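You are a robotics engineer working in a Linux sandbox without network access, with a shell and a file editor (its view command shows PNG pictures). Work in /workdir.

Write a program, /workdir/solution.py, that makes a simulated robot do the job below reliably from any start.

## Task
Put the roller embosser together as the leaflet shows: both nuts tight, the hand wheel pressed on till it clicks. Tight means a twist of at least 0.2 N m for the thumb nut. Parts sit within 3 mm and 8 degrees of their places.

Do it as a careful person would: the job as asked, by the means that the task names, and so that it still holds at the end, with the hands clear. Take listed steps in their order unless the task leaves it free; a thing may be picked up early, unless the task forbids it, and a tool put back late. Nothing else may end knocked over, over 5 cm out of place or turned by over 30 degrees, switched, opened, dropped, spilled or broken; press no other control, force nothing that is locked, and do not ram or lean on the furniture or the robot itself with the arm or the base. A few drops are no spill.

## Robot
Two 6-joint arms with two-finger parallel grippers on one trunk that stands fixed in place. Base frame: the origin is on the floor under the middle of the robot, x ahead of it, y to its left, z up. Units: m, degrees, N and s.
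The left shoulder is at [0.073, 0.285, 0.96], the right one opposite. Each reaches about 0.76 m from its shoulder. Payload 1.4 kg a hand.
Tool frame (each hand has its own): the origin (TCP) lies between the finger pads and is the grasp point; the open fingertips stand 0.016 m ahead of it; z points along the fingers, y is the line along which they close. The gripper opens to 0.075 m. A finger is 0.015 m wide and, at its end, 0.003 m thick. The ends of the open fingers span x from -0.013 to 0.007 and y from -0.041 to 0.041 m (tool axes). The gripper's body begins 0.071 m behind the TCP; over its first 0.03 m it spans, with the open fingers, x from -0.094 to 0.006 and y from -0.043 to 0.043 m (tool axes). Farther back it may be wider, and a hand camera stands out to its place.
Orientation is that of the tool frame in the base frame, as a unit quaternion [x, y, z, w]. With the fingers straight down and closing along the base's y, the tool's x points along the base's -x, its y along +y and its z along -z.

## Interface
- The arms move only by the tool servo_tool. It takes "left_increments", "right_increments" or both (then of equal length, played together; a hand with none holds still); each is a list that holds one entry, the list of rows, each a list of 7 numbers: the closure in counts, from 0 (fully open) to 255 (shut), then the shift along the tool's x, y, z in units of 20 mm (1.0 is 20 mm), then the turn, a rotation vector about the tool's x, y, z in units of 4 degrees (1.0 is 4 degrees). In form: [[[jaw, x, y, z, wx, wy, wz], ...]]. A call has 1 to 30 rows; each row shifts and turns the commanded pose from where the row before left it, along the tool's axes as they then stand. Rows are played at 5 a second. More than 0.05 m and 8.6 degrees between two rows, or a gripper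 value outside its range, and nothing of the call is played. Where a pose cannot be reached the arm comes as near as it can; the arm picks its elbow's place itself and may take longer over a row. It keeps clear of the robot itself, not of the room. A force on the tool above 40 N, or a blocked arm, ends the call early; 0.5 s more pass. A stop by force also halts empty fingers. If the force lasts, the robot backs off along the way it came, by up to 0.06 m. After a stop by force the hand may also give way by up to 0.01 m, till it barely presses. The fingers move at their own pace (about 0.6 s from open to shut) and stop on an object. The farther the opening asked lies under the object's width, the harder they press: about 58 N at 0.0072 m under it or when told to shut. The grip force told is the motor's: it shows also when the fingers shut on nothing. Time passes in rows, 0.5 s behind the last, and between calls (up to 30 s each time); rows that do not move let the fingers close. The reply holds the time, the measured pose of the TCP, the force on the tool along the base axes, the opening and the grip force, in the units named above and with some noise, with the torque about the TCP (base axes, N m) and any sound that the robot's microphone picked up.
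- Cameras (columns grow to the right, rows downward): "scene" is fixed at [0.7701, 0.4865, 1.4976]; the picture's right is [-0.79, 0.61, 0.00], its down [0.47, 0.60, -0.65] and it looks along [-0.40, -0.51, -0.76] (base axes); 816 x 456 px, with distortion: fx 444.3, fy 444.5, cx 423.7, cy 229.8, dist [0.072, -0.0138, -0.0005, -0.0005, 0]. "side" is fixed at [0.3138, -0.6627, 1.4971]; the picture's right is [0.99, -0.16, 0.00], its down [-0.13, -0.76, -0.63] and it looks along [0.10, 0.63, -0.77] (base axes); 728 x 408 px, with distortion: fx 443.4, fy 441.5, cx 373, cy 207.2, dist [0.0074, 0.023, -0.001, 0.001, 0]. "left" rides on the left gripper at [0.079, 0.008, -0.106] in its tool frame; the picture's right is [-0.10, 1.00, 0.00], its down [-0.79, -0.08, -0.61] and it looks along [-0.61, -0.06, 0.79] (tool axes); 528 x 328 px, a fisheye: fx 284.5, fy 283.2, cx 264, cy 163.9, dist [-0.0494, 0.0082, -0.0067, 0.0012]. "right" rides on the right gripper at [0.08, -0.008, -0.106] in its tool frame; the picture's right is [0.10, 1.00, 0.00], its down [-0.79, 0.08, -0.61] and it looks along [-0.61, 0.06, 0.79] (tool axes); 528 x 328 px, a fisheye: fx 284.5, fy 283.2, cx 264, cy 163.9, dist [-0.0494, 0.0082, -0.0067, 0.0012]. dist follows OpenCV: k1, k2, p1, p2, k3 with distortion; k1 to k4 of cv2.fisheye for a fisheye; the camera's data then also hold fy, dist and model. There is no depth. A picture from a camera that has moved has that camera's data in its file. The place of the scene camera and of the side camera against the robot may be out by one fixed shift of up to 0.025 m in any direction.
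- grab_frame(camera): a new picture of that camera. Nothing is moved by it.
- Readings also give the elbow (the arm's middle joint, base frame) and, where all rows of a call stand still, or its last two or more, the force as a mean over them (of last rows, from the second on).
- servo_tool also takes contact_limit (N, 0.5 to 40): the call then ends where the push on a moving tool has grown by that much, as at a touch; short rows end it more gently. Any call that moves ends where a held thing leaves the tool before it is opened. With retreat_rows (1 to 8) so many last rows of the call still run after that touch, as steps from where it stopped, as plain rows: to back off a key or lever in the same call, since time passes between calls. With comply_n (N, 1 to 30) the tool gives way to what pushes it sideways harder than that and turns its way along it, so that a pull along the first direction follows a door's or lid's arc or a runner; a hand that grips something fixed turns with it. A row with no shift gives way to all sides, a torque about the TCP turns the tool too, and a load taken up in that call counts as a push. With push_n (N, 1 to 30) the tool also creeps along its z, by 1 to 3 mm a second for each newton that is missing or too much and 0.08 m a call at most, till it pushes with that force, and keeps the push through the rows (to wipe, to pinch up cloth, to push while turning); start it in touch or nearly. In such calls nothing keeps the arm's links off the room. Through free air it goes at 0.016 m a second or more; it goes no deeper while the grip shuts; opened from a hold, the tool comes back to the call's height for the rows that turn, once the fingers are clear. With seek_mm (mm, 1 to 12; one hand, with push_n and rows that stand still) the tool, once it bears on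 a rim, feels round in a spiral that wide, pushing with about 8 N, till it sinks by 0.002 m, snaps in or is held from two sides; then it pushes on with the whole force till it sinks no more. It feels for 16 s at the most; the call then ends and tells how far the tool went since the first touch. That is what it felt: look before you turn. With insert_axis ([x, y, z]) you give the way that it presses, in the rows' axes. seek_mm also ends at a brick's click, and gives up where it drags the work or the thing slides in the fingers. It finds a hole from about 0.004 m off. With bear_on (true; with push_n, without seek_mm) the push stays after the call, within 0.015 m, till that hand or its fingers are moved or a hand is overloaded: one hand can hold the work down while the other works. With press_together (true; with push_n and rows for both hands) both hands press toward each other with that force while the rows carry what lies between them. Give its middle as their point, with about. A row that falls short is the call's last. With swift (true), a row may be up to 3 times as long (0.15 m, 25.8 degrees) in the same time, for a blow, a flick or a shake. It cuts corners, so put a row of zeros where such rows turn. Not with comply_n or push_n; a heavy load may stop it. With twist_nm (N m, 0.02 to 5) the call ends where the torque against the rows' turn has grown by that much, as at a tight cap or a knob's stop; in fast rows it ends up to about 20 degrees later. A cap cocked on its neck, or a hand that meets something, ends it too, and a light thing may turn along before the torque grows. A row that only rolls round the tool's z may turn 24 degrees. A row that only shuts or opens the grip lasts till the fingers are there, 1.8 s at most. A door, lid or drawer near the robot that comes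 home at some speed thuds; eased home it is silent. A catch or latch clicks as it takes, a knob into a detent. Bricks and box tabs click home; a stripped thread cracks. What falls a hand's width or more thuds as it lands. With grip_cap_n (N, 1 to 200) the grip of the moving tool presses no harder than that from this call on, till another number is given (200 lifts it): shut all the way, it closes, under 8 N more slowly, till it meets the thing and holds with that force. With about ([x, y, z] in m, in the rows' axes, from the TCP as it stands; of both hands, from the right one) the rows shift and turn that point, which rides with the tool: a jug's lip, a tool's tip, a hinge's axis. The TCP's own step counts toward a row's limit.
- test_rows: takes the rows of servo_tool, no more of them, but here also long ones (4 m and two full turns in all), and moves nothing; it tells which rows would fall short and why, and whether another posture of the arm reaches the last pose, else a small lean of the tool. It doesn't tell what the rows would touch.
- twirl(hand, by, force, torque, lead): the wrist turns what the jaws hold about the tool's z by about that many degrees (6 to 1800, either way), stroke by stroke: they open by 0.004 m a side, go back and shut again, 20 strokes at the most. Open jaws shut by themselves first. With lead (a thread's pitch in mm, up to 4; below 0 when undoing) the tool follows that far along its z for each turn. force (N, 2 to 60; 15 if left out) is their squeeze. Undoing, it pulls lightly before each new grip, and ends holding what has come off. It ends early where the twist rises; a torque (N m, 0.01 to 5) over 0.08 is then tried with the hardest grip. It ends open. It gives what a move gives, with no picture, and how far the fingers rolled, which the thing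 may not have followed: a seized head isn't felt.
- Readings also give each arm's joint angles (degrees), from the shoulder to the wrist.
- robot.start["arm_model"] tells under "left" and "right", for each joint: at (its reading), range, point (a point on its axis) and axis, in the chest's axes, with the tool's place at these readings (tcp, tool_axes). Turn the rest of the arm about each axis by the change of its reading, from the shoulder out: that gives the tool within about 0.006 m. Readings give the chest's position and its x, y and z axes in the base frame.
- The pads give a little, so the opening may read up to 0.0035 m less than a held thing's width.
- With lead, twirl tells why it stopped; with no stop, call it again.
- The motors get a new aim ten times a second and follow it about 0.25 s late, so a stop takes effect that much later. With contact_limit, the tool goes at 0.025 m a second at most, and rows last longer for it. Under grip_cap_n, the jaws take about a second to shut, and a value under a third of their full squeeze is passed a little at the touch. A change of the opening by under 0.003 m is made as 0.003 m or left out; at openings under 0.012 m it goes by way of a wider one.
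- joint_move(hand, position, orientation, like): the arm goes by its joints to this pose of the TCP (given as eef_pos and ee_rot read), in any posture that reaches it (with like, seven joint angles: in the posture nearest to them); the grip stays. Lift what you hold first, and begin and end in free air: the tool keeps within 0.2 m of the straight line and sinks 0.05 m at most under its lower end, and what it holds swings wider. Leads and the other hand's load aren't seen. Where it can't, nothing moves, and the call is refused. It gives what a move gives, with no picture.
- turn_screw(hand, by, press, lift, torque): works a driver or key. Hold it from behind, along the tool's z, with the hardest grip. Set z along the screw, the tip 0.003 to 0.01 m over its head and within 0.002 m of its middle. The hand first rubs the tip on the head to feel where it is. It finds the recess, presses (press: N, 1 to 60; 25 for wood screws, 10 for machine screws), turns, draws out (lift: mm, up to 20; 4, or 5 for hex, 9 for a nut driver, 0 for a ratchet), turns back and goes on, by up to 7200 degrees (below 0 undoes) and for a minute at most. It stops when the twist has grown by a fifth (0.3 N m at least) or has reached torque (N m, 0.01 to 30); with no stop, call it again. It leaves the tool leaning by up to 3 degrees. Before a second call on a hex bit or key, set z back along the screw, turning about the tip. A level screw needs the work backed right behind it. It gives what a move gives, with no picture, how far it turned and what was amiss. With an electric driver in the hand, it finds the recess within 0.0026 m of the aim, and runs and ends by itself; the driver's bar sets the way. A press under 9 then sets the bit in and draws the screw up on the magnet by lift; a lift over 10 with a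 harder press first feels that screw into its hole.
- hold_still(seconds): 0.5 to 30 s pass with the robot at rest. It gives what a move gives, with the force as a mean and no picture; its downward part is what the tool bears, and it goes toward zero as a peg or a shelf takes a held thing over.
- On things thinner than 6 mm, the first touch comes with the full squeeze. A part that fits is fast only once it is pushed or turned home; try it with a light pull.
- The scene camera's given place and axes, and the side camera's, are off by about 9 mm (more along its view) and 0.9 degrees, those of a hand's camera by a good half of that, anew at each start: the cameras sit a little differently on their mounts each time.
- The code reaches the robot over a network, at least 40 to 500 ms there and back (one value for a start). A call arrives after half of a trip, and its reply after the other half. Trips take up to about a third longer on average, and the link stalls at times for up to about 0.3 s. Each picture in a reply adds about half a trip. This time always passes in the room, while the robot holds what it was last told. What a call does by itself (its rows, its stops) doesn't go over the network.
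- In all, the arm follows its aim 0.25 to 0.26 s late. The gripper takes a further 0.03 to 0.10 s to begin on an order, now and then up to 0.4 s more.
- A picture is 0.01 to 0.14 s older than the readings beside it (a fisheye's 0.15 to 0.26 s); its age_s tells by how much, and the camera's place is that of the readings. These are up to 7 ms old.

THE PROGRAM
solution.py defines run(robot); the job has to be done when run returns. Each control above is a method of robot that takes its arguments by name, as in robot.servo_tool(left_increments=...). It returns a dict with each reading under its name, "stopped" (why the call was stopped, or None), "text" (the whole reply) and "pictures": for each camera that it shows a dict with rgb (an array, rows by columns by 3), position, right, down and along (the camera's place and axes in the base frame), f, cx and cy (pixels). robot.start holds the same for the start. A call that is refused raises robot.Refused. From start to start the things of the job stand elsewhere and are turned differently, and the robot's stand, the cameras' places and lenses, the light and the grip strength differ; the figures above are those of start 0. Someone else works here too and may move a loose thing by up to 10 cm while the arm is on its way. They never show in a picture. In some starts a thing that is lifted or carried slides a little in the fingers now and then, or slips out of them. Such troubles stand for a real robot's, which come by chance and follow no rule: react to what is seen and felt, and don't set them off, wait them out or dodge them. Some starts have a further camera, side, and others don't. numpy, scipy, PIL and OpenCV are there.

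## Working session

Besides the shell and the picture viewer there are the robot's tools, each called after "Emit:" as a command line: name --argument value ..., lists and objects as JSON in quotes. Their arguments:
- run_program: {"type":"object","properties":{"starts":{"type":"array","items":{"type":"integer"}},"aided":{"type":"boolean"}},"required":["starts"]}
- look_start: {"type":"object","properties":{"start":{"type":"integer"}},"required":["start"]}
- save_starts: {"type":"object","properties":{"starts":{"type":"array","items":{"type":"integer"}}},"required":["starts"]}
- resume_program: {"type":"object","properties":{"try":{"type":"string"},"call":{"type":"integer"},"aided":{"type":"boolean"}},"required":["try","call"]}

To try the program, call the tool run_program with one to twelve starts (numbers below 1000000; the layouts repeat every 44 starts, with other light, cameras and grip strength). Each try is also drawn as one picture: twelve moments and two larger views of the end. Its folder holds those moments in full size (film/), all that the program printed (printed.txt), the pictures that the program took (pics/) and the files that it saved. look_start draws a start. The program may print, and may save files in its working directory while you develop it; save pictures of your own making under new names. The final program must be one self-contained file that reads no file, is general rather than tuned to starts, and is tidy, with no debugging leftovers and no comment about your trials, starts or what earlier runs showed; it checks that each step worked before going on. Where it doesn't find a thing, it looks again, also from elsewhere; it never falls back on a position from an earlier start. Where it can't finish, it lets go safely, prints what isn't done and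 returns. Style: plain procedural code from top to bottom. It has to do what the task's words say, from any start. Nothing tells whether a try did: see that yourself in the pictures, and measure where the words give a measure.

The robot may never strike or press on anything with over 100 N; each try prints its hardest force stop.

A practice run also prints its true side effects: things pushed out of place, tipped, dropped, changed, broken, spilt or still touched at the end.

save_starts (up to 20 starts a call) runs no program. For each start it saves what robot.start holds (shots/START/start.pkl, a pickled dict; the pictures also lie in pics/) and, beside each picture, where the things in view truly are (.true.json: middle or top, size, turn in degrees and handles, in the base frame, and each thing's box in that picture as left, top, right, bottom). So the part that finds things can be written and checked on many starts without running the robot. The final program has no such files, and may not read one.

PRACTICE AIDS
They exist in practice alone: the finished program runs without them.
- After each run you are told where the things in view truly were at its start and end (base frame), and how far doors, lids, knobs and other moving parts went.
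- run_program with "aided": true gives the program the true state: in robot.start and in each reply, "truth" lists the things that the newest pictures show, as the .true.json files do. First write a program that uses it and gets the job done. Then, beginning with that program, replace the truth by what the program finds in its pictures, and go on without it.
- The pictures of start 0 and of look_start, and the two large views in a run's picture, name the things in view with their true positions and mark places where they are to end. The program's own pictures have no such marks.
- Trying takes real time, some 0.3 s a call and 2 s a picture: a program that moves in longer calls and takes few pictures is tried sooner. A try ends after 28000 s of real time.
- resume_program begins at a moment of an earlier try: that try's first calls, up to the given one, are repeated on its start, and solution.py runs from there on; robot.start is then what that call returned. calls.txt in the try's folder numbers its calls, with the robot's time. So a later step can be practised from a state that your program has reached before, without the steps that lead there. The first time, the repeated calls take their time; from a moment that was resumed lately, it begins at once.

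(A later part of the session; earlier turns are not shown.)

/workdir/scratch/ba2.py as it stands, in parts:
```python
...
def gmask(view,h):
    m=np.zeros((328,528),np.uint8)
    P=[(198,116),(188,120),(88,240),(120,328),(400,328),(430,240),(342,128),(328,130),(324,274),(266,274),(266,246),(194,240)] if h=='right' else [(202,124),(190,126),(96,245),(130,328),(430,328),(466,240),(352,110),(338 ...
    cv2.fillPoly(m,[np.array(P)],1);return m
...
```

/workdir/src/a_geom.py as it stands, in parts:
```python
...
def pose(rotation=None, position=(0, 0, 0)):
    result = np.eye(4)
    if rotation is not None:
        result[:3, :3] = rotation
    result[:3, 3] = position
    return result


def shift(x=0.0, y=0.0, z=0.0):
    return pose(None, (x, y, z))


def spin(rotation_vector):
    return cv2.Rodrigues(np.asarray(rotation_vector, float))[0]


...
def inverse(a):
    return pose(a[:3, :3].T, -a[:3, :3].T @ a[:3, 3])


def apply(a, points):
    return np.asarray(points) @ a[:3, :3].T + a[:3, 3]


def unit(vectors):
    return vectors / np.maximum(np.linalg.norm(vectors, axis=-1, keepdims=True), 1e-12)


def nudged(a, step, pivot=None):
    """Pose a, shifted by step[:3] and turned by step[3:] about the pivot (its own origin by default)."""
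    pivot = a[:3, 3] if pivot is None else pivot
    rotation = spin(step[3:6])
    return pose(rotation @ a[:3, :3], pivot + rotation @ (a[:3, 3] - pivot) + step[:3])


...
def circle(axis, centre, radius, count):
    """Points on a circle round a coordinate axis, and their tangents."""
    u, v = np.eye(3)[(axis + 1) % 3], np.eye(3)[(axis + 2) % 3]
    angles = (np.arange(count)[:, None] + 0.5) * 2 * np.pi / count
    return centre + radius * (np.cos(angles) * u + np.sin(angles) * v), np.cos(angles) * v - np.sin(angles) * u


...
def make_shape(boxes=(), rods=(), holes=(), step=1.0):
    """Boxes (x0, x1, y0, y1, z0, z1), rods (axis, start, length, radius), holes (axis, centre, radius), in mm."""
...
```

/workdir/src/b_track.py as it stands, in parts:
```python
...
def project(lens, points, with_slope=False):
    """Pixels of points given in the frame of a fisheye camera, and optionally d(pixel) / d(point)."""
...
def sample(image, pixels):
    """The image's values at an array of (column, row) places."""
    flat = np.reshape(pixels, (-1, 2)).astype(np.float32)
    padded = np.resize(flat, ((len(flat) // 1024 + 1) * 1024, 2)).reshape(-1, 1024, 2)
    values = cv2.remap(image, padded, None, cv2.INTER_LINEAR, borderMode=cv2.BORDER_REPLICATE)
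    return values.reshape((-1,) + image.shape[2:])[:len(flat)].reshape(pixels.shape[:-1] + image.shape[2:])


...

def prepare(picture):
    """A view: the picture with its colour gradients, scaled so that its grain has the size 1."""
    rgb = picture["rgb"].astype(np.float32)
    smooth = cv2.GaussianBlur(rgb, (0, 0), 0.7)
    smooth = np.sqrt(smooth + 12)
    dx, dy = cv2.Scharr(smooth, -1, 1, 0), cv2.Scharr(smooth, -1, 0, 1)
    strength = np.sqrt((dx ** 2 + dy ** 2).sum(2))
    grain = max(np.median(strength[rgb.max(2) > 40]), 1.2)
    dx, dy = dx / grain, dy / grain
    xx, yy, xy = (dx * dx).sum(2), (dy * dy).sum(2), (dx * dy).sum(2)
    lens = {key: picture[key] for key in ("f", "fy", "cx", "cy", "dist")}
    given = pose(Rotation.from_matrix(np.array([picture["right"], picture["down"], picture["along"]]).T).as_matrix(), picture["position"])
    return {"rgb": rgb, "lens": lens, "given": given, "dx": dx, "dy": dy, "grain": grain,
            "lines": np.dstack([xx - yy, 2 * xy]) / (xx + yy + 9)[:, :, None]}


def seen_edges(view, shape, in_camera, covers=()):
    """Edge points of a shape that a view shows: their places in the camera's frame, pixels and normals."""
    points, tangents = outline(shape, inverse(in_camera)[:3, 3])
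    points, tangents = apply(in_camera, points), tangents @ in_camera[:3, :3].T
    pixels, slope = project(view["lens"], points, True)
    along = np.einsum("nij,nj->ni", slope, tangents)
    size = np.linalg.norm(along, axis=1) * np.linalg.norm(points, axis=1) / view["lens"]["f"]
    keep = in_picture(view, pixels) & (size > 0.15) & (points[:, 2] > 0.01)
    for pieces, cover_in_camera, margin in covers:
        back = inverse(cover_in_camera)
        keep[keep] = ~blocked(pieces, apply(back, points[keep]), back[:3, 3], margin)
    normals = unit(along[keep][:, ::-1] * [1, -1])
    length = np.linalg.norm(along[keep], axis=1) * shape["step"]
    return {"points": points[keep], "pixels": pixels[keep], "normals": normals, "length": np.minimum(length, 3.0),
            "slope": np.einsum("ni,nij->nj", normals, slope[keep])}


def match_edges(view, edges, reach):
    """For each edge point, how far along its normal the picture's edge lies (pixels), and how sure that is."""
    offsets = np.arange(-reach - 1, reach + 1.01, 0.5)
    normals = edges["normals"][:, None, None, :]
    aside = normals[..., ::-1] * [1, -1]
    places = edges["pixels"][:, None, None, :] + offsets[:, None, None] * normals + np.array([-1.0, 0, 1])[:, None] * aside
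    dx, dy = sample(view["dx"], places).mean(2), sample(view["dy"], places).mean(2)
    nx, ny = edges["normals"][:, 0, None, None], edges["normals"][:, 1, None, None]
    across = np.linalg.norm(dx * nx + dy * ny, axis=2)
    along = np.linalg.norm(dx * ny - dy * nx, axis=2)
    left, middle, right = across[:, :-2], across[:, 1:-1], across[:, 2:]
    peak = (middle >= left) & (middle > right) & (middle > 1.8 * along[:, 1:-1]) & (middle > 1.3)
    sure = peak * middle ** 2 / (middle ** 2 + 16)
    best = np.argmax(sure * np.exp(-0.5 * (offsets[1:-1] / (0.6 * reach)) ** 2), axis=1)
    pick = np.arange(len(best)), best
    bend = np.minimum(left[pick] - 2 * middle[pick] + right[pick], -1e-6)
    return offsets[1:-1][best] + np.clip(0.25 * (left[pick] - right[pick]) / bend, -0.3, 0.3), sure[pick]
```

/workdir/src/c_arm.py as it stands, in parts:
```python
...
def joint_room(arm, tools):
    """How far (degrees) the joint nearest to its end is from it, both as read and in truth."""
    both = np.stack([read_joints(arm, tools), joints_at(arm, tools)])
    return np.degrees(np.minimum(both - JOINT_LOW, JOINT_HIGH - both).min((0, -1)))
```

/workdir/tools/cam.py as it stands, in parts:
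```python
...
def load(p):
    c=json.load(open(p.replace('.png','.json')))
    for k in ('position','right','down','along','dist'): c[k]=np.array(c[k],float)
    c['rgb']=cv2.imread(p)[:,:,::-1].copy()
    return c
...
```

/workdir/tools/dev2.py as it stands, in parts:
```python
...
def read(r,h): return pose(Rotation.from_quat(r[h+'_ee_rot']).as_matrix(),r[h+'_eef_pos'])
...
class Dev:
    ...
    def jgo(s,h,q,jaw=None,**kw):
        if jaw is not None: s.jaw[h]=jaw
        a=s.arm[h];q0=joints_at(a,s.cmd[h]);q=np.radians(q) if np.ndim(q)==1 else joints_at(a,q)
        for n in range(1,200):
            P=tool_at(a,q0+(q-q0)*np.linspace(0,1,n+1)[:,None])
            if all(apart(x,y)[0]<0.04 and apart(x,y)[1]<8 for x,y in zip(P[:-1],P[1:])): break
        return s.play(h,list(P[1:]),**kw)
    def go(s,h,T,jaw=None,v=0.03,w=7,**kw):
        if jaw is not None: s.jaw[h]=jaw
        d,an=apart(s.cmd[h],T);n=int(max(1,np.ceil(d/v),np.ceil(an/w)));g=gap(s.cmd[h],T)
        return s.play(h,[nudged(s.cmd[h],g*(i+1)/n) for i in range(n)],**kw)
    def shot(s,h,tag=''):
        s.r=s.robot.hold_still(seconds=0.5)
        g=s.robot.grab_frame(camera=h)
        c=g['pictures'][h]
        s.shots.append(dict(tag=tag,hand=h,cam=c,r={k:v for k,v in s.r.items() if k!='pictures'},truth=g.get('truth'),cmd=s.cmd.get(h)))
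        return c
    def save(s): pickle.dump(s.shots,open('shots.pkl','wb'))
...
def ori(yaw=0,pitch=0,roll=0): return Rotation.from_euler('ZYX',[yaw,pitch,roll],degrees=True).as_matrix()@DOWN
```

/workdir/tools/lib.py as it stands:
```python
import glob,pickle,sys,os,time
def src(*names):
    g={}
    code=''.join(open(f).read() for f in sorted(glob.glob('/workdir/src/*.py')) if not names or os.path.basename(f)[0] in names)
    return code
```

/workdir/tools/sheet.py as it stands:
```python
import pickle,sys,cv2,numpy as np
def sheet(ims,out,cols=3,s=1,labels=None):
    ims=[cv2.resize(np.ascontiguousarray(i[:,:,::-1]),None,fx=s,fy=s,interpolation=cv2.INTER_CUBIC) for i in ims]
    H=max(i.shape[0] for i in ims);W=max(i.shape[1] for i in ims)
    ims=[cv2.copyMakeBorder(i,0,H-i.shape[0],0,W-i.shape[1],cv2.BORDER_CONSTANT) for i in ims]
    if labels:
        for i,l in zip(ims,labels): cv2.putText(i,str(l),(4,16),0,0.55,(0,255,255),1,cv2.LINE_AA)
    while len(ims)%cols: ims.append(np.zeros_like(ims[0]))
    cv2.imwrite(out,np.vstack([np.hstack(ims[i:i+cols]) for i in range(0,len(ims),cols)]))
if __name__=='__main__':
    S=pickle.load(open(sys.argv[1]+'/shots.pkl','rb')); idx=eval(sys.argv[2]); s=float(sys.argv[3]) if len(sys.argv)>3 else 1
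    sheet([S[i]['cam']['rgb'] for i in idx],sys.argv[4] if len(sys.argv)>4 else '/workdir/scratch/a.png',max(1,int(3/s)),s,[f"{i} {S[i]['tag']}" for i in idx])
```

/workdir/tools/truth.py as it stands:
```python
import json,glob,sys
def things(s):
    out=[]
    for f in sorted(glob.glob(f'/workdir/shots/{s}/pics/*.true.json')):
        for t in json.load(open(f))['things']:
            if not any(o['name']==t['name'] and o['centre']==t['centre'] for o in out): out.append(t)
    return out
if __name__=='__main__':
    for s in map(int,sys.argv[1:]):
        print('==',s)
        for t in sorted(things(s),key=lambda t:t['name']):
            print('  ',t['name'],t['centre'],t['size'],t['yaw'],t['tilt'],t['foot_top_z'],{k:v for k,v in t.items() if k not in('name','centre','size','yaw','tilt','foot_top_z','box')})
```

View /workdir/scratch/a.png

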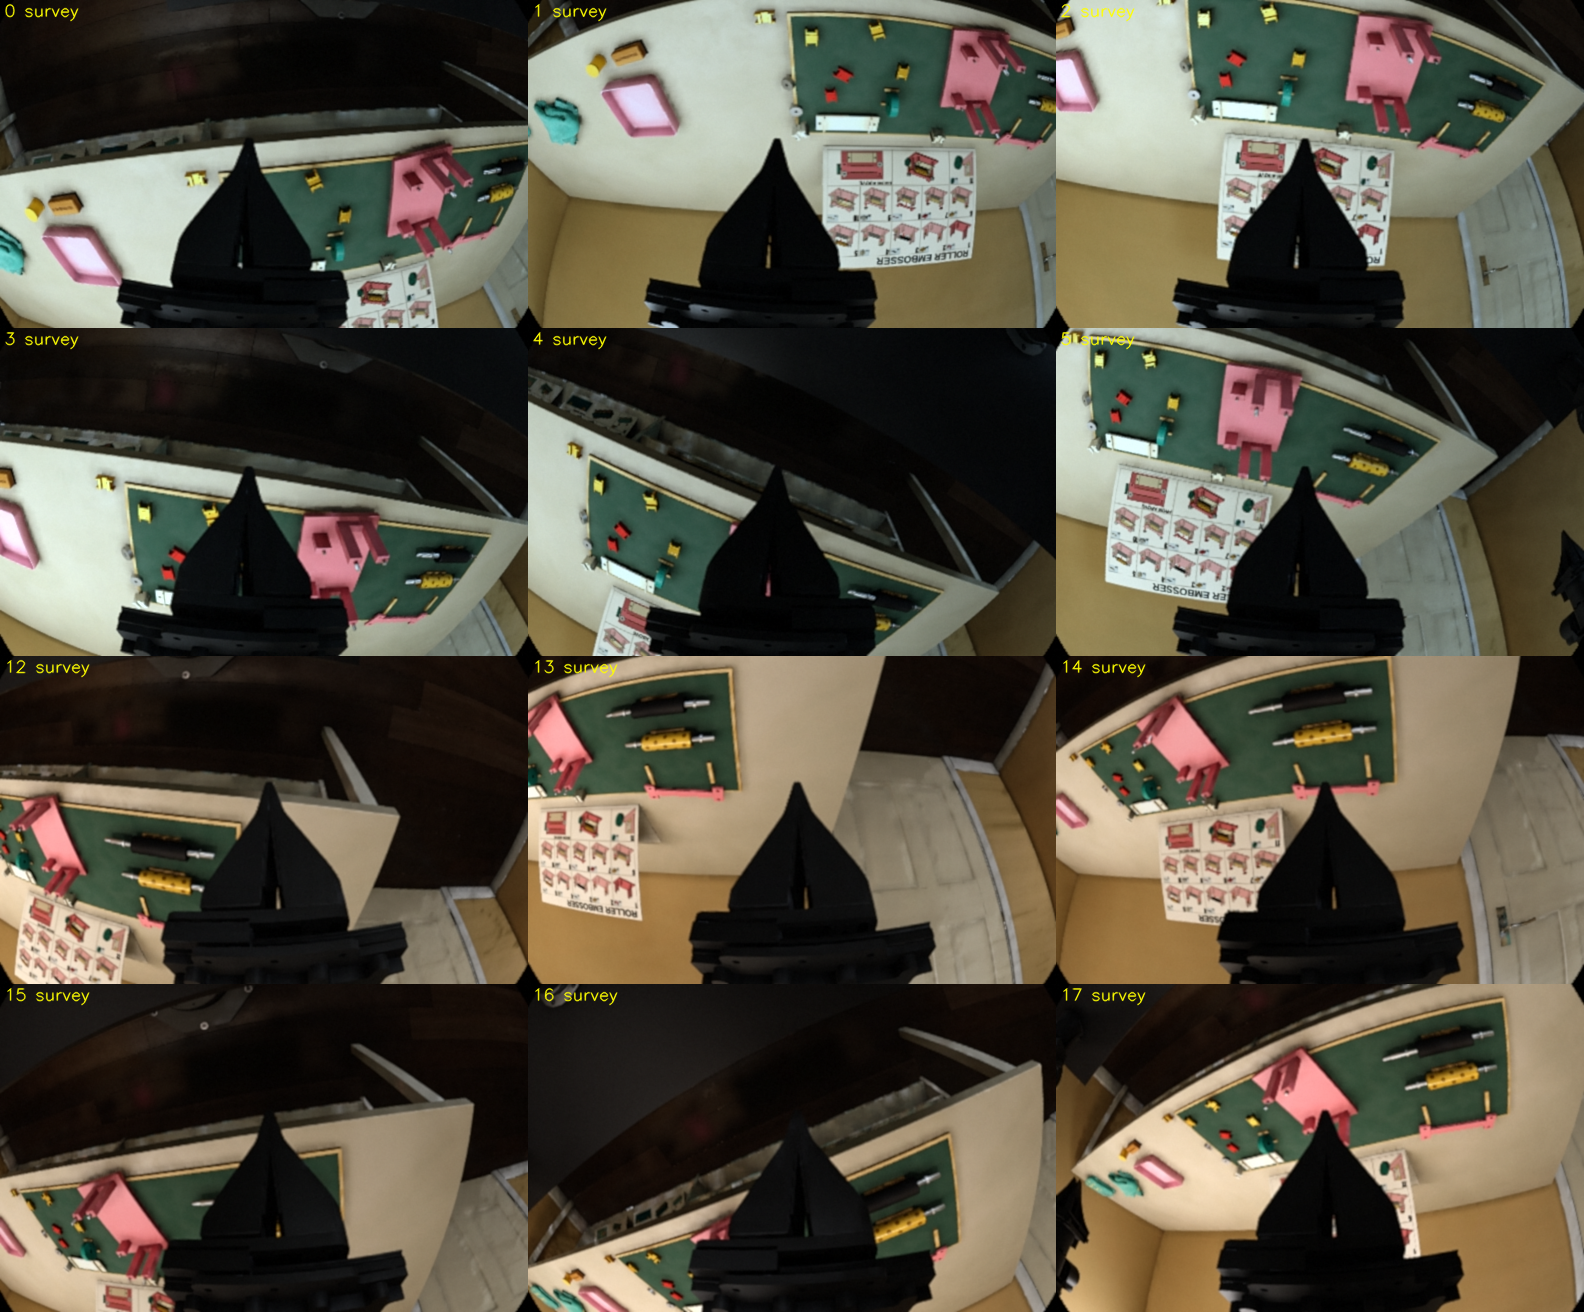

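View /workdir/scratch/b.png

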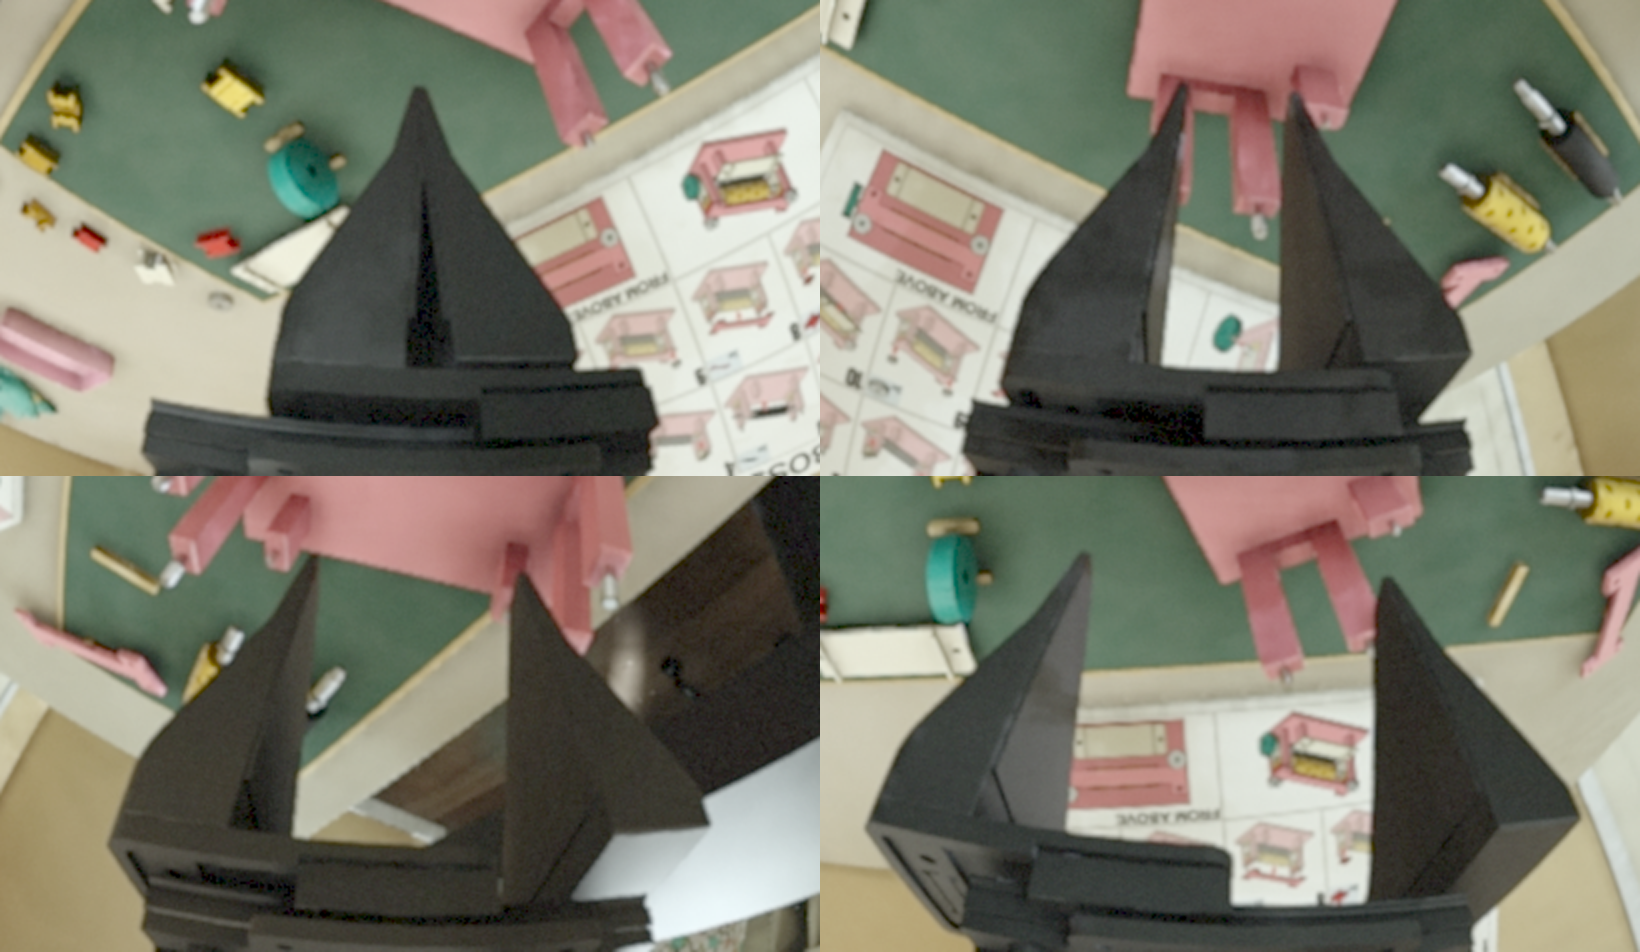

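```bash
cd /workdir; cat > solution.py <<'EOF'
import sys; sys.path.insert(0,'/workdir/tools')
from dev2 import *
def run(robot):
    d=Dev(robot)
    d.jgo('left',[10,-5,90,80,0,0],255)
    G=np.array([0.36,-0.12,0.93])
    d.jgo('right',pose(ori(0,0),G),0)
    best=None
    rng=np.random.default_rng(0)
    for i in range(20000):
        a=rng.uniform(0,360)
        zc=np.array([0,-1,0.]);xc=np.array([np.cos(np.radians(a)),0,np.sin(np.radians(a))])
        R=np.c_[xc,np.cross(zc,xc),zc]@spin(Y*0.33)
        T=pose(R,G+[0.02,0.26,0.05]-R@np.array([0.08,0,-0.106]))
        r=joint_room(d.arm['left'],T)
        if best is None or r>best[0]: best=(r,T,a)
        if i>300:break
    print(best)
    d.jgo('left',best[1],255)
    for yaw,jaw in((0,0),(0,255),(45,128),(90,0),(90,255),(-45,128),(-80,0),(-80,255),(130,0)):
        d.go('right',pose(ori(yaw,0),G),jaw);d.shot('left',f'{yaw} {jaw}')
    d.save()
EOF
```

```text
(no output)
```

Emit:
run_program --starts '[19]'

```text
start 19: the program ran to its end; ended at 34 s after 30 calls; force stops 0; side effects: none; picture: runs/009_start19/film.png
truly, at the start (base frame, m): embosser frame middle [0.312, 0.071, 0.805], turned 82.0 degrees; half bearing middle [0.323, -0.252, 0.756], turned 155.0 degrees; double bearing middle [0.239, -0.061, 0.764], turned 105.0 degrees; half bearing middle [0.24, -0.242, 0.756], turned -90.0 degrees; spring pad middle [0.227, -0.144, 0.755], turned -126.0 degrees; half bearing middle [0.325, -0.207, 0.756], turned 82.0 degrees; double bearing middle [0.269, -0.307, 0.755], turned -109.0 degrees; half bearing middle [0.306, -0.08, 0.756], turned -90.0 degrees; spring pad middle [0.471, -0.29, 0.746], turned -88.0 degrees; rubber roller middle [0.254, 0.34, 0.764], turned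 0.0 degrees; flower roller middle [0.331, 0.35, 0.764], turned -180.0 degrees; top bridge middle [0.455, 0.418, 0.76], turned -44.0 degrees; feed plate middle [0.45, -0.17, 0.762], turned -90.0 degrees; thumb nut middle [0.288, -0.132, 0.754], turned -71.0 degrees; thumb nut middle [0.406, -0.311, 0.745], turned 143.0 degrees; hand wheel middle [0.376, -0.09, 0.773], turned -180.0 degrees
truly, at the end (base frame, m): embosser frame middle [0.312, 0.071, 0.805], turned 82.0 degrees; half bearing middle [0.323, -0.252, 0.756], turned 155.0 degrees; double bearing middle [0.239, -0.061, 0.764], turned 105.0 degrees; half bearing middle [0.24, -0.242, 0.756], turned -90.0 degrees; spring pad middle [0.227, -0.144, 0.755], turned -126.0 degrees; half bearing middle [0.325, -0.207, 0.756], turned 82.0 degrees; double bearing middle [0.269, -0.307, 0.755], turned -109.0 degrees; half bearing middle [0.306, -0.08, 0.756], turned -90.0 degrees; spring pad middle [0.471, -0.29, 0.746], turned -88.0 degrees; rubber roller middle [0.254, 0.34, 0.764], turned 0.0 degrees; flower roller middle [0.331, 0.35, 0.764], turned -180.0 degrees; top bridge middle [0.455, 0.418, 0.76], turned -44.0 degrees; feed plate middle [0.45, -0.17, 0.762], turned -90.0 degrees; thumb nut middle [0.288, -0.132, 0.754], turned -71.0 degrees; thumb nut middle [0.406, -0.311, 0.745], turned 143.0 degrees; hand wheel middle [0.376, -0.09, 0.773], turned -180.0 degrees
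(np.float64(32.31801834520285), array([[ 0.48,  0.86,  0.16,  0.36],
       [ 0.32,  0.  , -0.95,  0.01],
       [-0.81,  0.51, -0.28,  1.02],
       [ 0.  ,  0.  ,  0.  ,  1.  ]]), 300.5957534250242)
STOP right None ['right hand out of reach, approached as far as the arm can: row 3 (row 3: joint 6 at its end (1 is at the shoulder); short by 0.001 m and 7.0 degrees)']
```

```bash
cd /workdir; python - <<'EOF'
import pickle,sys,cv2,numpy as np,glob
sys.path[:0]=['/workdir/tools']
from sheet import sheet
S=pickle.load(open(sorted(glob.glob('runs/*'))[-1]+'/shots.pkl','rb'))
ims=[(255*(s['cam']['rgb']/255)**0.45).astype(np.uint8) for s in S]
sheet(ims,'scratch/b.png',3,1.1,[s['tag'] for s in S])
EOF
```

```text
(no output)
```

View /workdir/scratch/b.png

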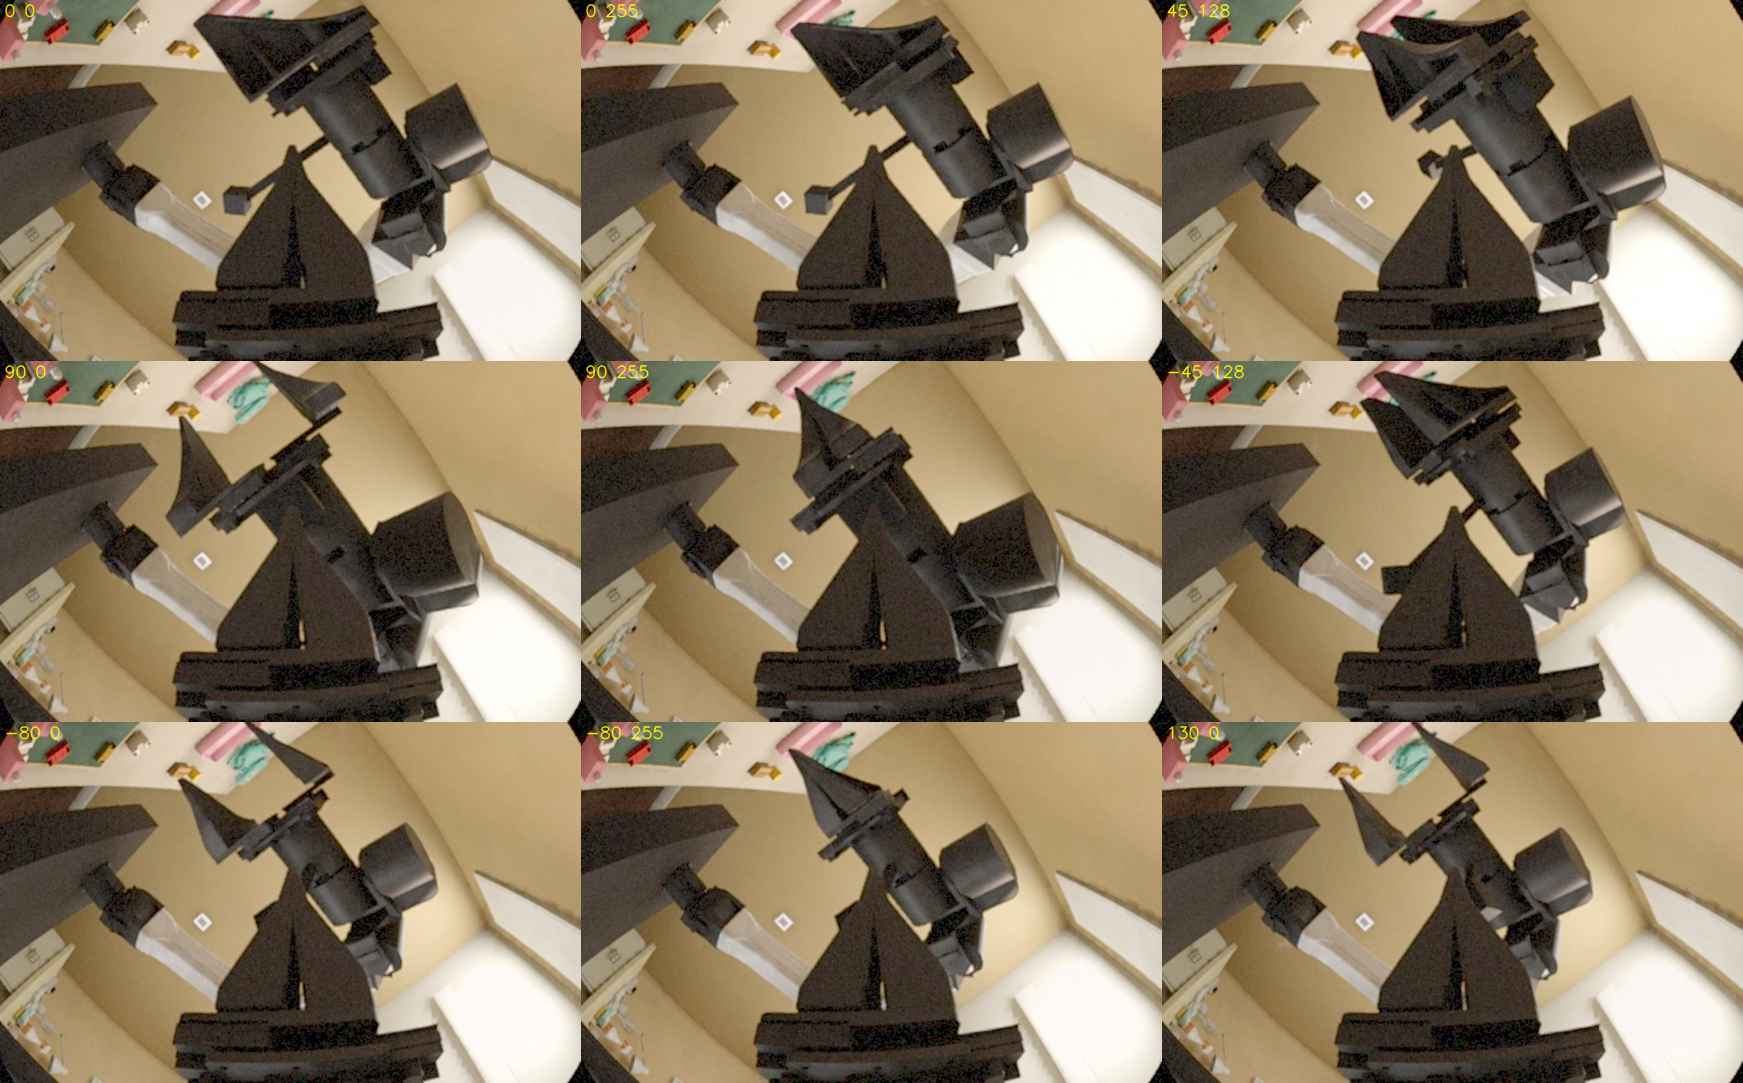

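```bash
cd /workdir; cat > scratch/rect.py <<'EOF'
import sys; sys.path[:0]=['/workdir/tools']
from dev2 import *
from sheet import sheet
S=pickle.load(open('/workdir/runs/009_start19/shots.pkl','rb'))
out=[]
for i,plane,off in((1,'y',0),(3,'x',-0.005),(4,'x',-0.005),(6,'x',-0.005)):
    s=S[i];v=prepare(s['cam']);T=inverse(v['given'])@read(s['r'],'right')
    k=3
    a,b=np.meshgrid(np.arange(-130,120,1/k),np.arange(-170,40,1/k))
    P=np.stack([a*MM,0*a+off,b*MM] if plane=='y' else [0*a+off,a*MM,b*MM],-1).reshape(-1,3)
    im=sample(v['rgb'],project(v['lens'],apply(T,P)).reshape(a.shape+(2,)))
    im=(255*(im/255)**0.5).astype(np.uint8)
    for g in range(-120,120,20):
        cv2.line(im,((g+130)*k,0),((g+130)*k,2000),(0,255,255) if g==0 else (0,120,120),1);cv2.putText(im,str(g),((g+130)*k,12),0,.4,(255,255,0))
    for g in range(-160,40,20):
        cv2.line(im,(0,(g+170)*k),(2000,(g+170)*k),(0,255,255) if g==0 else (0,120,120),1);cv2.putText(im,str(g),(0,(g+170)*k),0,.4,(255,255,0))
    out.append(im)
sheet(out,'/workdir/scratch/a.png',2)
EOF
python scratch/rect.py
```

```text
(no output)
```

View /workdir/scratch/a.png

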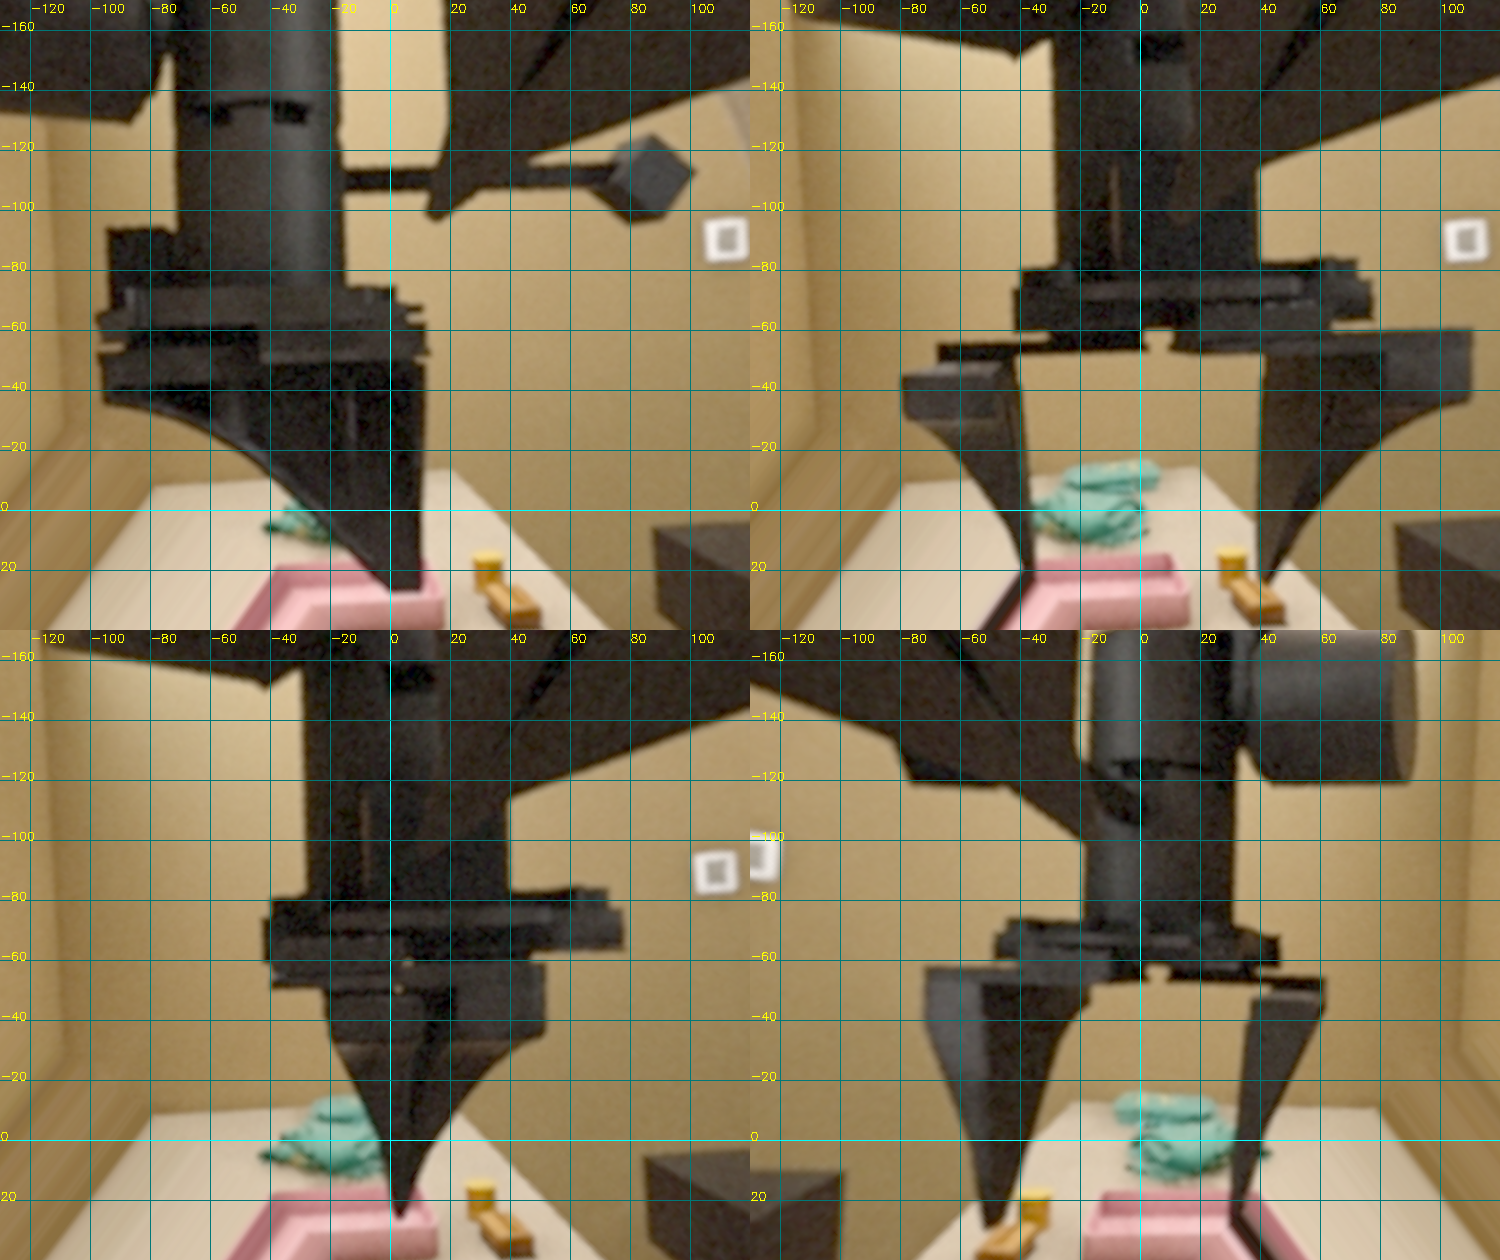

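```bash
cd /workdir; cat > scratch/gam.py <<'EOF'
import sys; sys.path[:0]=['/workdir/tools','/workdir/scratch']
from ba2 import *
C,O,PAR=pickle.load(open('/workdir/scratch/ba3.pkl','rb'))
# edge profile across flower roller (bright) and rubber roller (dark) body, and the frame's base, in several gamma spaces
P={k:dict(v) for k,v in PAR.items()}
P['flower']['br']=15;P['rubber']['br']=15
for k in('flower','rubber','wheel','nut'):
  for i in ({'flower':(44,46,48,49),'rubber':(44,46,48,50),'wheel':(34,36,37),'nut':(31,29,26)}[k]):
    v=prepare(S[i]['cam']);out=[]
    for j,(kk,T,_) in enumerate(O):
        if kk!=k: continue
        R={'flower':(0,(-40,0,0),80,15),'rubber':(0,(-40,0,0),80,15),'wheel':(0,(-7,0,0),14,24),'nut':(2,(0,0,-5),10,13)}[k]
        sh=make_shape([],[R]);
        if k in('flower','rubber'): sh['points']=sh['points'][:0];sh['tangents']=sh['tangents'][:0]
        Tc=inverse(C[i])@T
        e=seen_edges(v,sh,Tc)
        if len(e['pixels'])<20: continue
        m=sample(gmask(v,S[i]['hand']),e['pixels'])==0
        c=project(v['lens'],Tc[None,:3,3])[0]
        n=e['normals']*np.sign(((e['pixels']-c)*e['normals']).sum(1))[:,None]
        t=np.arange(-4,4.01,.25)
        prof=sample(v['rgb'],e['pixels'][:,None]+t[:,None]*n[:,None])[m]
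        for g in(0.5,1,1.5,2.2):
            d=np.linalg.norm(np.diff(cv2.GaussianBlur(((prof+(12 if g<1 else 0))**g).astype(np.float32),(13,1),3),axis=1),axis=2)
            out.append(np.median((t[:-1]+.125)[d.argmax(1)]+np.random.uniform(-.125,.125,len(d))))
    print(k,i,np.array(out))
v=prepare(S[8]['cam'])
print(v['rgb'][60,150:175].astype(int).T)
EOF
python scratch/gam.py
```

```text
flower 44 [ 0.49  0.29 -0.01 -0.37]
flower 46 [0.93 0.69 0.44 0.21]
flower 48 [ 0.59  0.34  0.05 -0.29]
flower 49 [ 0.41  0.23 -0.01 -0.28]
rubber 44 [-0.3  -0.09  0.33  0.97]
rubber 46 [-0.33 -0.23 -0.01  0.25]
rubber 48 [-0.27 -0.17 -0.03  0.23]
rubber 50 [-0.37 -0.16  0.19  0.5 ]
wheel 34 [ 0.01 -0.   -0.07 -0.08]
wheel 36 [-0.1  -0.1  -0.08 -0.02]
wheel 37 [-0.15 -0.14 -0.15 -0.25]
nut 31 [ 0.1  -0.05 -0.16 -0.28  0.15  0.02 -0.18 -0.35]
nut 29 [ 0.03 -0.06 -0.14 -0.25  0.2   0.1  -0.13 -0.29]
nut 26 [ 0.04  0.01 -0.07 -0.15  0.21  0.09 -0.05 -0.19]
[[ 20  19  19  18  18  17  16  16  21  49 102 133 135 132 129 128 129 126 124 120 115 111 108 108 109]
 [ 25  23  23  22  21  20  19  17  12  19  45  59  55  52  51  50  50  46  45  42  39  36  34  35  36]
 [ 15  14  14  14  13  13  12  10   6  14  42  56  51  47  46  46  48  46  46  44  40  37  36  37  39]]
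```

```bash
cd /workdir; python - <<'EOF'
s=open('src/b_track.py').read()
a=s.index('def prepare(picture):');b=s.index('def seen_edges')
s=s[:a]+'''def prepare(picture):
    """A view: the picture with its colour gradients, and the gain that brings their grain to the size 1."""
    light = picture["rgb"].astype(np.float32) / 255
    smooth = cv2.GaussianBlur(light ** 1.35, (0, 0), 0.7)
    gradients = np.dstack([cv2.Scharr(smooth, -1, 1, 0), cv2.Scharr(smooth, -1, 0, 1)])
    gain = (cv2.GaussianBlur(light.max(2), (0, 0), 1.5) + 0.05) ** -0.85
    grain = max(np.median((np.linalg.norm(gradients, axis=2) * gain)[light.max(2) > 0.15]), 0.2)
    axes = np.array([picture["right"], picture["down"], picture["along"]]).T
    return {"rgb": picture["rgb"], "lens": {key: picture[key] for key in ("f", "fy", "cx", "cy", "dist")},
            "given": pose(Rotation.from_matrix(axes).as_matrix(), picture["position"]),
            "gradients": (gradients * 2000).astype(np.int16), "gain": gain / grain / 2000}


def line_field(view, blur):
    """For each pixel, the doubled direction of the edge there, as long as the edge is clear (0 to 1)."""
    scaled = view["gradients"] * view["gain"][:, :, None]
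    dx, dy = scaled[:, :, :3], scaled[:, :, 3:]
    xx, yy, xy = (dx * dx).sum(2), (dy * dy).sum(2), (dx * dy).sum(2)
    return cv2.GaussianBlur(np.dstack([xx - yy, 2 * xy]) / (xx + yy + 12)[:, :, None], (0, 0), blur)


'''+s[b:]
a=s.index('def match_edges')
s=s[:a]+'''def match_edges(view, edges, reach):
    """For each edge point, how far along its normal the picture's edge lies (pixels), and how sure that is."""
    offsets = np.arange(-reach - 1, reach + 1.01, 0.5)
    normals = edges["normals"][:, None, :]
    places = edges["pixels"][:, None, :] + offsets[:, None] * normals
    aside = 0.6 * normals[..., ::-1] * [1, -1]
    gradients = sample(view["gradients"], places + aside) / np.float32(2) + sample(view["gradients"], places - aside) / np.float32(2)
    dx, dy = gradients[..., :3], gradients[..., 3:]
    nx, ny = normals[..., :1].astype(np.float32), normals[..., 1:].astype(np.float32)
    across, along = np.linalg.norm(dx * nx + dy * ny, axis=2), np.linalg.norm(dx * ny - dy * nx, axis=2)
    left, middle, right = across[:, :-2], across[:, 1:-1], across[:, 2:]
    strength = middle * sample(view["gain"], places[:, 1:-1])
    peak = (middle >= left) & (middle > right) & (middle > 1.8 * along[:, 1:-1]) & (strength > 1.3)
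    sure = peak * strength ** 2 / (strength ** 2 + 16)
    best = np.argmax(sure * np.exp(-0.5 * (offsets[1:-1] / (0.6 * reach)) ** 2), axis=1)
    pick = np.arange(len(best)), best
    bend = np.minimum(left[pick] - 2 * middle[pick] + right[pick], -1e-6)
    return offsets[1:-1][best] + np.clip(0.25 * (left[pick] - right[pick]) / bend, -0.3, 0.3), sure[pick]
'''
open('src/b_track.py','w').write(s)
EOF
cat > scratch/fing.py <<'EOF'
import sys; sys.path[:0]=['/workdir/tools']
from dev2 import *
from sheet import sheet
import glob
NOM={'left':pose(spin(np.radians([-28.4,-31.3,91.8])),[.0794,.0079,-.1063]),'right':pose(spin(np.radians([-30.55,-27.7,81.1])),[.0794,-.0078,-.1062])}
CAM=[]
for s in range(48):
    st=pickle.load(open(f'/workdir/shots/{s}/start.pkl','rb'))
    run=glob.glob(f'/workdir/runs/008_start{s}/shots.pkl')
    S=pickle.load(open(run[0],'rb')) if run else []
    for h in('left','right'):
        V=[(prepare(st['pictures'][h]),st[h+'_grip_width'])]
        V+=[(prepare(x['cam']),x['r'][h+'_grip_width']) for x in [x for x in S if x['hand']==h][5:]]
        CAM.append(dict(s=s,h=h,V=V,M=NOM[h].copy()))
ZO=np.array([16,8,0,-8,-16,-24,-32,-40.]);ZI=np.array([16,8,0,-8,-16,-24,-32.])
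# outer x, outer y, inner x, inner y, tip z
p=np.r_[[7]*8,[2,4,6,9,13,17,21,25],[-3,-11,-20,-29,-39,-50,-66],[0]*7].astype(float)
def pts(p,w):
    o=np.c_[p[:8],p[8:16],ZO];i=np.c_[p[16:23],p[23:30],ZI]
    tip=np.array([[p[0],p[23],16],o[0]]);tip2=np.array([[p[0],p[23],16],i[0]])
    P=[];Tn=[];K=[]
    for k,(line,n) in enumerate(((o,10),(i,6),(tip,3),(tip2,4))):
        if k in(1,3) and w<0.02: continue
        for a,b in zip(line[:-1],line[1:]):
            t=(np.arange(n)+.5)/n;P.append(a+t[:,None]*(b-a));Tn.append(np.tile(unit(b-a),(n,1)))
    P=np.vstack(P)*MM+[0,w/2,0];Tn=np.vstack(Tn)
    return np.vstack([P,P*[1,-1,1]]),np.vstack([Tn,Tn*[1,-1,1]])
def edges(v,M,p,w):
    P,Tn=pts(p,w);Mi=inverse(M);Pc=apply(Mi,P);px,sl=project(v['lens'],Pc,True)
    al=np.einsum('nij,nj->ni',sl,Tn@Mi[:3,:3].T);n=unit(al[:,::-1]*[1,-1])
    return dict(P=P,pixels=px,normals=n,slope=np.einsum('ni,nij->nj',n,sl)@M[:3,:3].T)
def coarse(c,p):
    best=None
    F=[line_field(v,2) for v,w in c['V']];E=[edges(v,c['M'],p,w) for v,w in c['V']]
    for dx in range(-24,25,2):
        for dy in range(-24,25,2):
            sc=0
            for f,e in zip(F[:3],E):
                n=e['normals'];sc+=(sample(f,e['pixels']+[dx,dy])*np.c_[n[:,0]**2-n[:,1]**2,2*n[:,0]*n[:,1]]).sum()
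            if best is None or sc>best[0]: best=(sc,dx,dy)
    c['M']=c['M']@shift(-best[1]*0.13/284,-best[2]*0.13/284,0)
for c in CAM: coarse(c,p)
for it,reach in enumerate([10,10,8,8,6,6,5,4,4,3,3,2,2,2]):
    n=30+6*len(CAM);H=np.zeros((n,n));g=np.zeros(n);tot=cnt=0
    for ci,c in enumerate(CAM):
        c['q']=[]
        for v,w in c['V']:
            e=edges(v,c['M'],p,w);d,s=match_edges(v,e,reach);c['q'].append((s*(abs(d)<1)).mean())
            ww=s/(1+(d/(.3*reach))**2)**2*0.5
            dP=np.stack([pts(p+np.eye(30)[k],w)[0]-e['P'] for k in range(30)],1)
            J=np.c_[np.einsum('nkj,nj->nk',dP,e['slope']),-e['slope'],-np.cross(e['P']-c['M'][:3,3],e['slope'])]
            cols=list(range(30))+list(range(30+6*ci,36+6*ci))
            H[np.ix_(cols,cols)]+=J.T@(J*ww[:,None]);g[cols]+=J.T@(ww*d);tot+=(ww*d*d).sum();cnt+=ww.sum()
        W=1/np.array([.003]*3+[.005]*3)**2;cols=range(30+6*ci,36+6*ci);H[cols,cols]+=W;g[cols]+=W*gap(c['M'],NOM[c['h']])
    H[range(30),range(30)]+=1;H[range(23,30),range(23,30)]+=50;g[23:30]-=50*p[23:30]
    x=np.linalg.solve(H,g);p+=x[:30]
    for ci,c in enumerate(CAM): c['M']=nudged(c['M'],x[30+6*ci:36+6*ci])
    print(it,np.sqrt(tot/cnt),cnt,flush=True)
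print(p[:8],p[8:16],p[16:23],p[23:])
G=np.array([gap(NOM[c['h']],c['M'])*([1000]*3+[57.3]*3) for c in CAM]);print(G.mean(0),G.std(0),abs(G).max(0));print(np.sort([c['q'][0] for c in CAM])[:12])
for c,gg in zip(CAM,G):
    if len(c['V'])>1 or c['s'] in(0,19): print(c['s'],c['h'],gg,np.array(c['q']))
pickle.dump((p,{(c['s'],c['h']):c['M'] for c in CAM}),open('/workdir/scratch/fing.pkl','wb'))
ims=[]
for c in [c for c in CAM if c['s']==14]:
    for v,w in c['V'][2:6]:
        im=cv2.resize((255*(v['rgb']/255)**0.5).astype(np.uint8),None,fx=2,fy=2,interpolation=cv2.INTER_CUBIC)
        for u in edges(v,c['M'],p,w)['pixels']: cv2.circle(im,(int((u[0]*2+.5)*16),int((u[1]*2+.5)*16)),12,(0,255,255),-1,cv2.LINE_AA,4)
        ims.append(im[180:,140:940])
sheet(ims[2:],'/workdir/scratch/a.png',2)
EOF
time python scratch/fing.py
```

```text
0 1.7926887545653625 6889.510447605508
1 1.1801094466913908 10964.25177490724
2 0.6182525495146172 13469.295990899434
3 0.5161731937078831 14178.65430217496
4 0.4388462949247937 13759.924644870647
5 0.4265970867273141 13880.44075299176
6 0.39450963143341916 13448.636810356587
7 0.3589039611460614 12786.69595443202
8 0.3572996212111789 12817.065997521086
9 0.31109894912386177 11829.74705509542
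10 0.30808924481706146 11865.536364685582
11 0.2457709045093034 10270.827301380761
12 0.24308535569897874 10289.226542848686
13 0.24116475732084564 10314.945472120928
[6.55 7.07 7.62 6.52 7.98 8.06 8.06 8.06] [ 2.42  3.46  4.4   6.62  7.63 10.94 14.24 17.55] [ -4.55 -12.94 -19.6  -25.9  -31.94 -38.63 -56.81] [-0.28 -0.09 -0.03  0.3   0.51  0.93  0.12]
[-0.15  0.53  0.57 -0.08  0.01  0.  ] [4.1  3.01 4.91 0.23 0.15 0.14] [12.29  9.61 10.97  0.75  0.53  0.4 ]
[0.33 0.47 0.59 0.61 0.64 0.69 0.69 0.7  0.71 0.73 0.73 0.73]
0 left [-3.23 -3.94 -2.96 -0.05 -0.08  0.16] [0.64]
0 right [ 3.25 -1.1  -8.46  0.07 -0.17 -0.03] [0.85]
10 left [ 2.71  6.42 -5.72  0.04 -0.12 -0.31] [0.69 0.57 0.79 0.66 0.85 0.71 0.87 0.45]
10 right [-1.28  0.05 -0.95  0.08  0.23 -0.01] [0.91 0.63 0.58 0.56 0.91 0.76 0.7  0.33]
14 left [10.26 -0.55 -4.95 -0.66 -0.09  0.23] [0.76 0.85 0.66 0.51 0.84 0.72 0.68 0.36]
14 right [-0.41 -1.93  2.25 -0.07  0.07  0.18] [0.86 0.68 0.7  0.53 0.57 0.84 0.39 0.32]
16 left [-7.27 -6.21  1.67 -0.15 -0.15 -0.18] [0.85 0.69 0.71 0.61 0.92 0.84 0.66 0.29]
16 right [  1.02  -2.11 -10.97   0.45  -0.19   0.36] [0.88 0.74 0.69 0.57 0.67 0.77 0.76 0.4 ]
19 left [ 2.34 -1.38 -3.8  -0.28  0.08  0.15] [0.86]
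19 right [ 4.63  0.12 -9.32  0.21  0.14 -0.15] [0.88]
20 left [-4.72 -6.38 -0.89  0.12  0.04  0.06] [0.79 0.71 0.51 0.55 0.73 0.89 0.8  0.27]
20 right [-2.73 -4.68 -3.7  -0.06  0.02  0.4 ] [0.93 0.72 0.55 0.48 0.78 0.7  0.68 0.23]
26 left [-1.88  3.55  1.83 -0.34 -0.08 -0.08] [0.73 0.64 0.58 0.43 0.64 0.54 0.8  0.3 ]
26 right [ 0.15  2.59  1.12 -0.49  0.53  0.12] [0.94 0.71 0.59 0.48 0.71 0.89 0.84 0.25]
28 left [ 0.45 -3.31 -5.65 -0.18  0.06  0.13] [0.73 0.69 0.74 0.61 0.84 0.87 0.74 0.44]
28 right [ 7.61  6.68 -4.71 -0.33  0.16 -0.31] [0.74 0.73 0.66 0.69 0.84 0.74 0.83 0.43]
real	0m37.558s
user	0m33.587s
sys	0m1.370s
```

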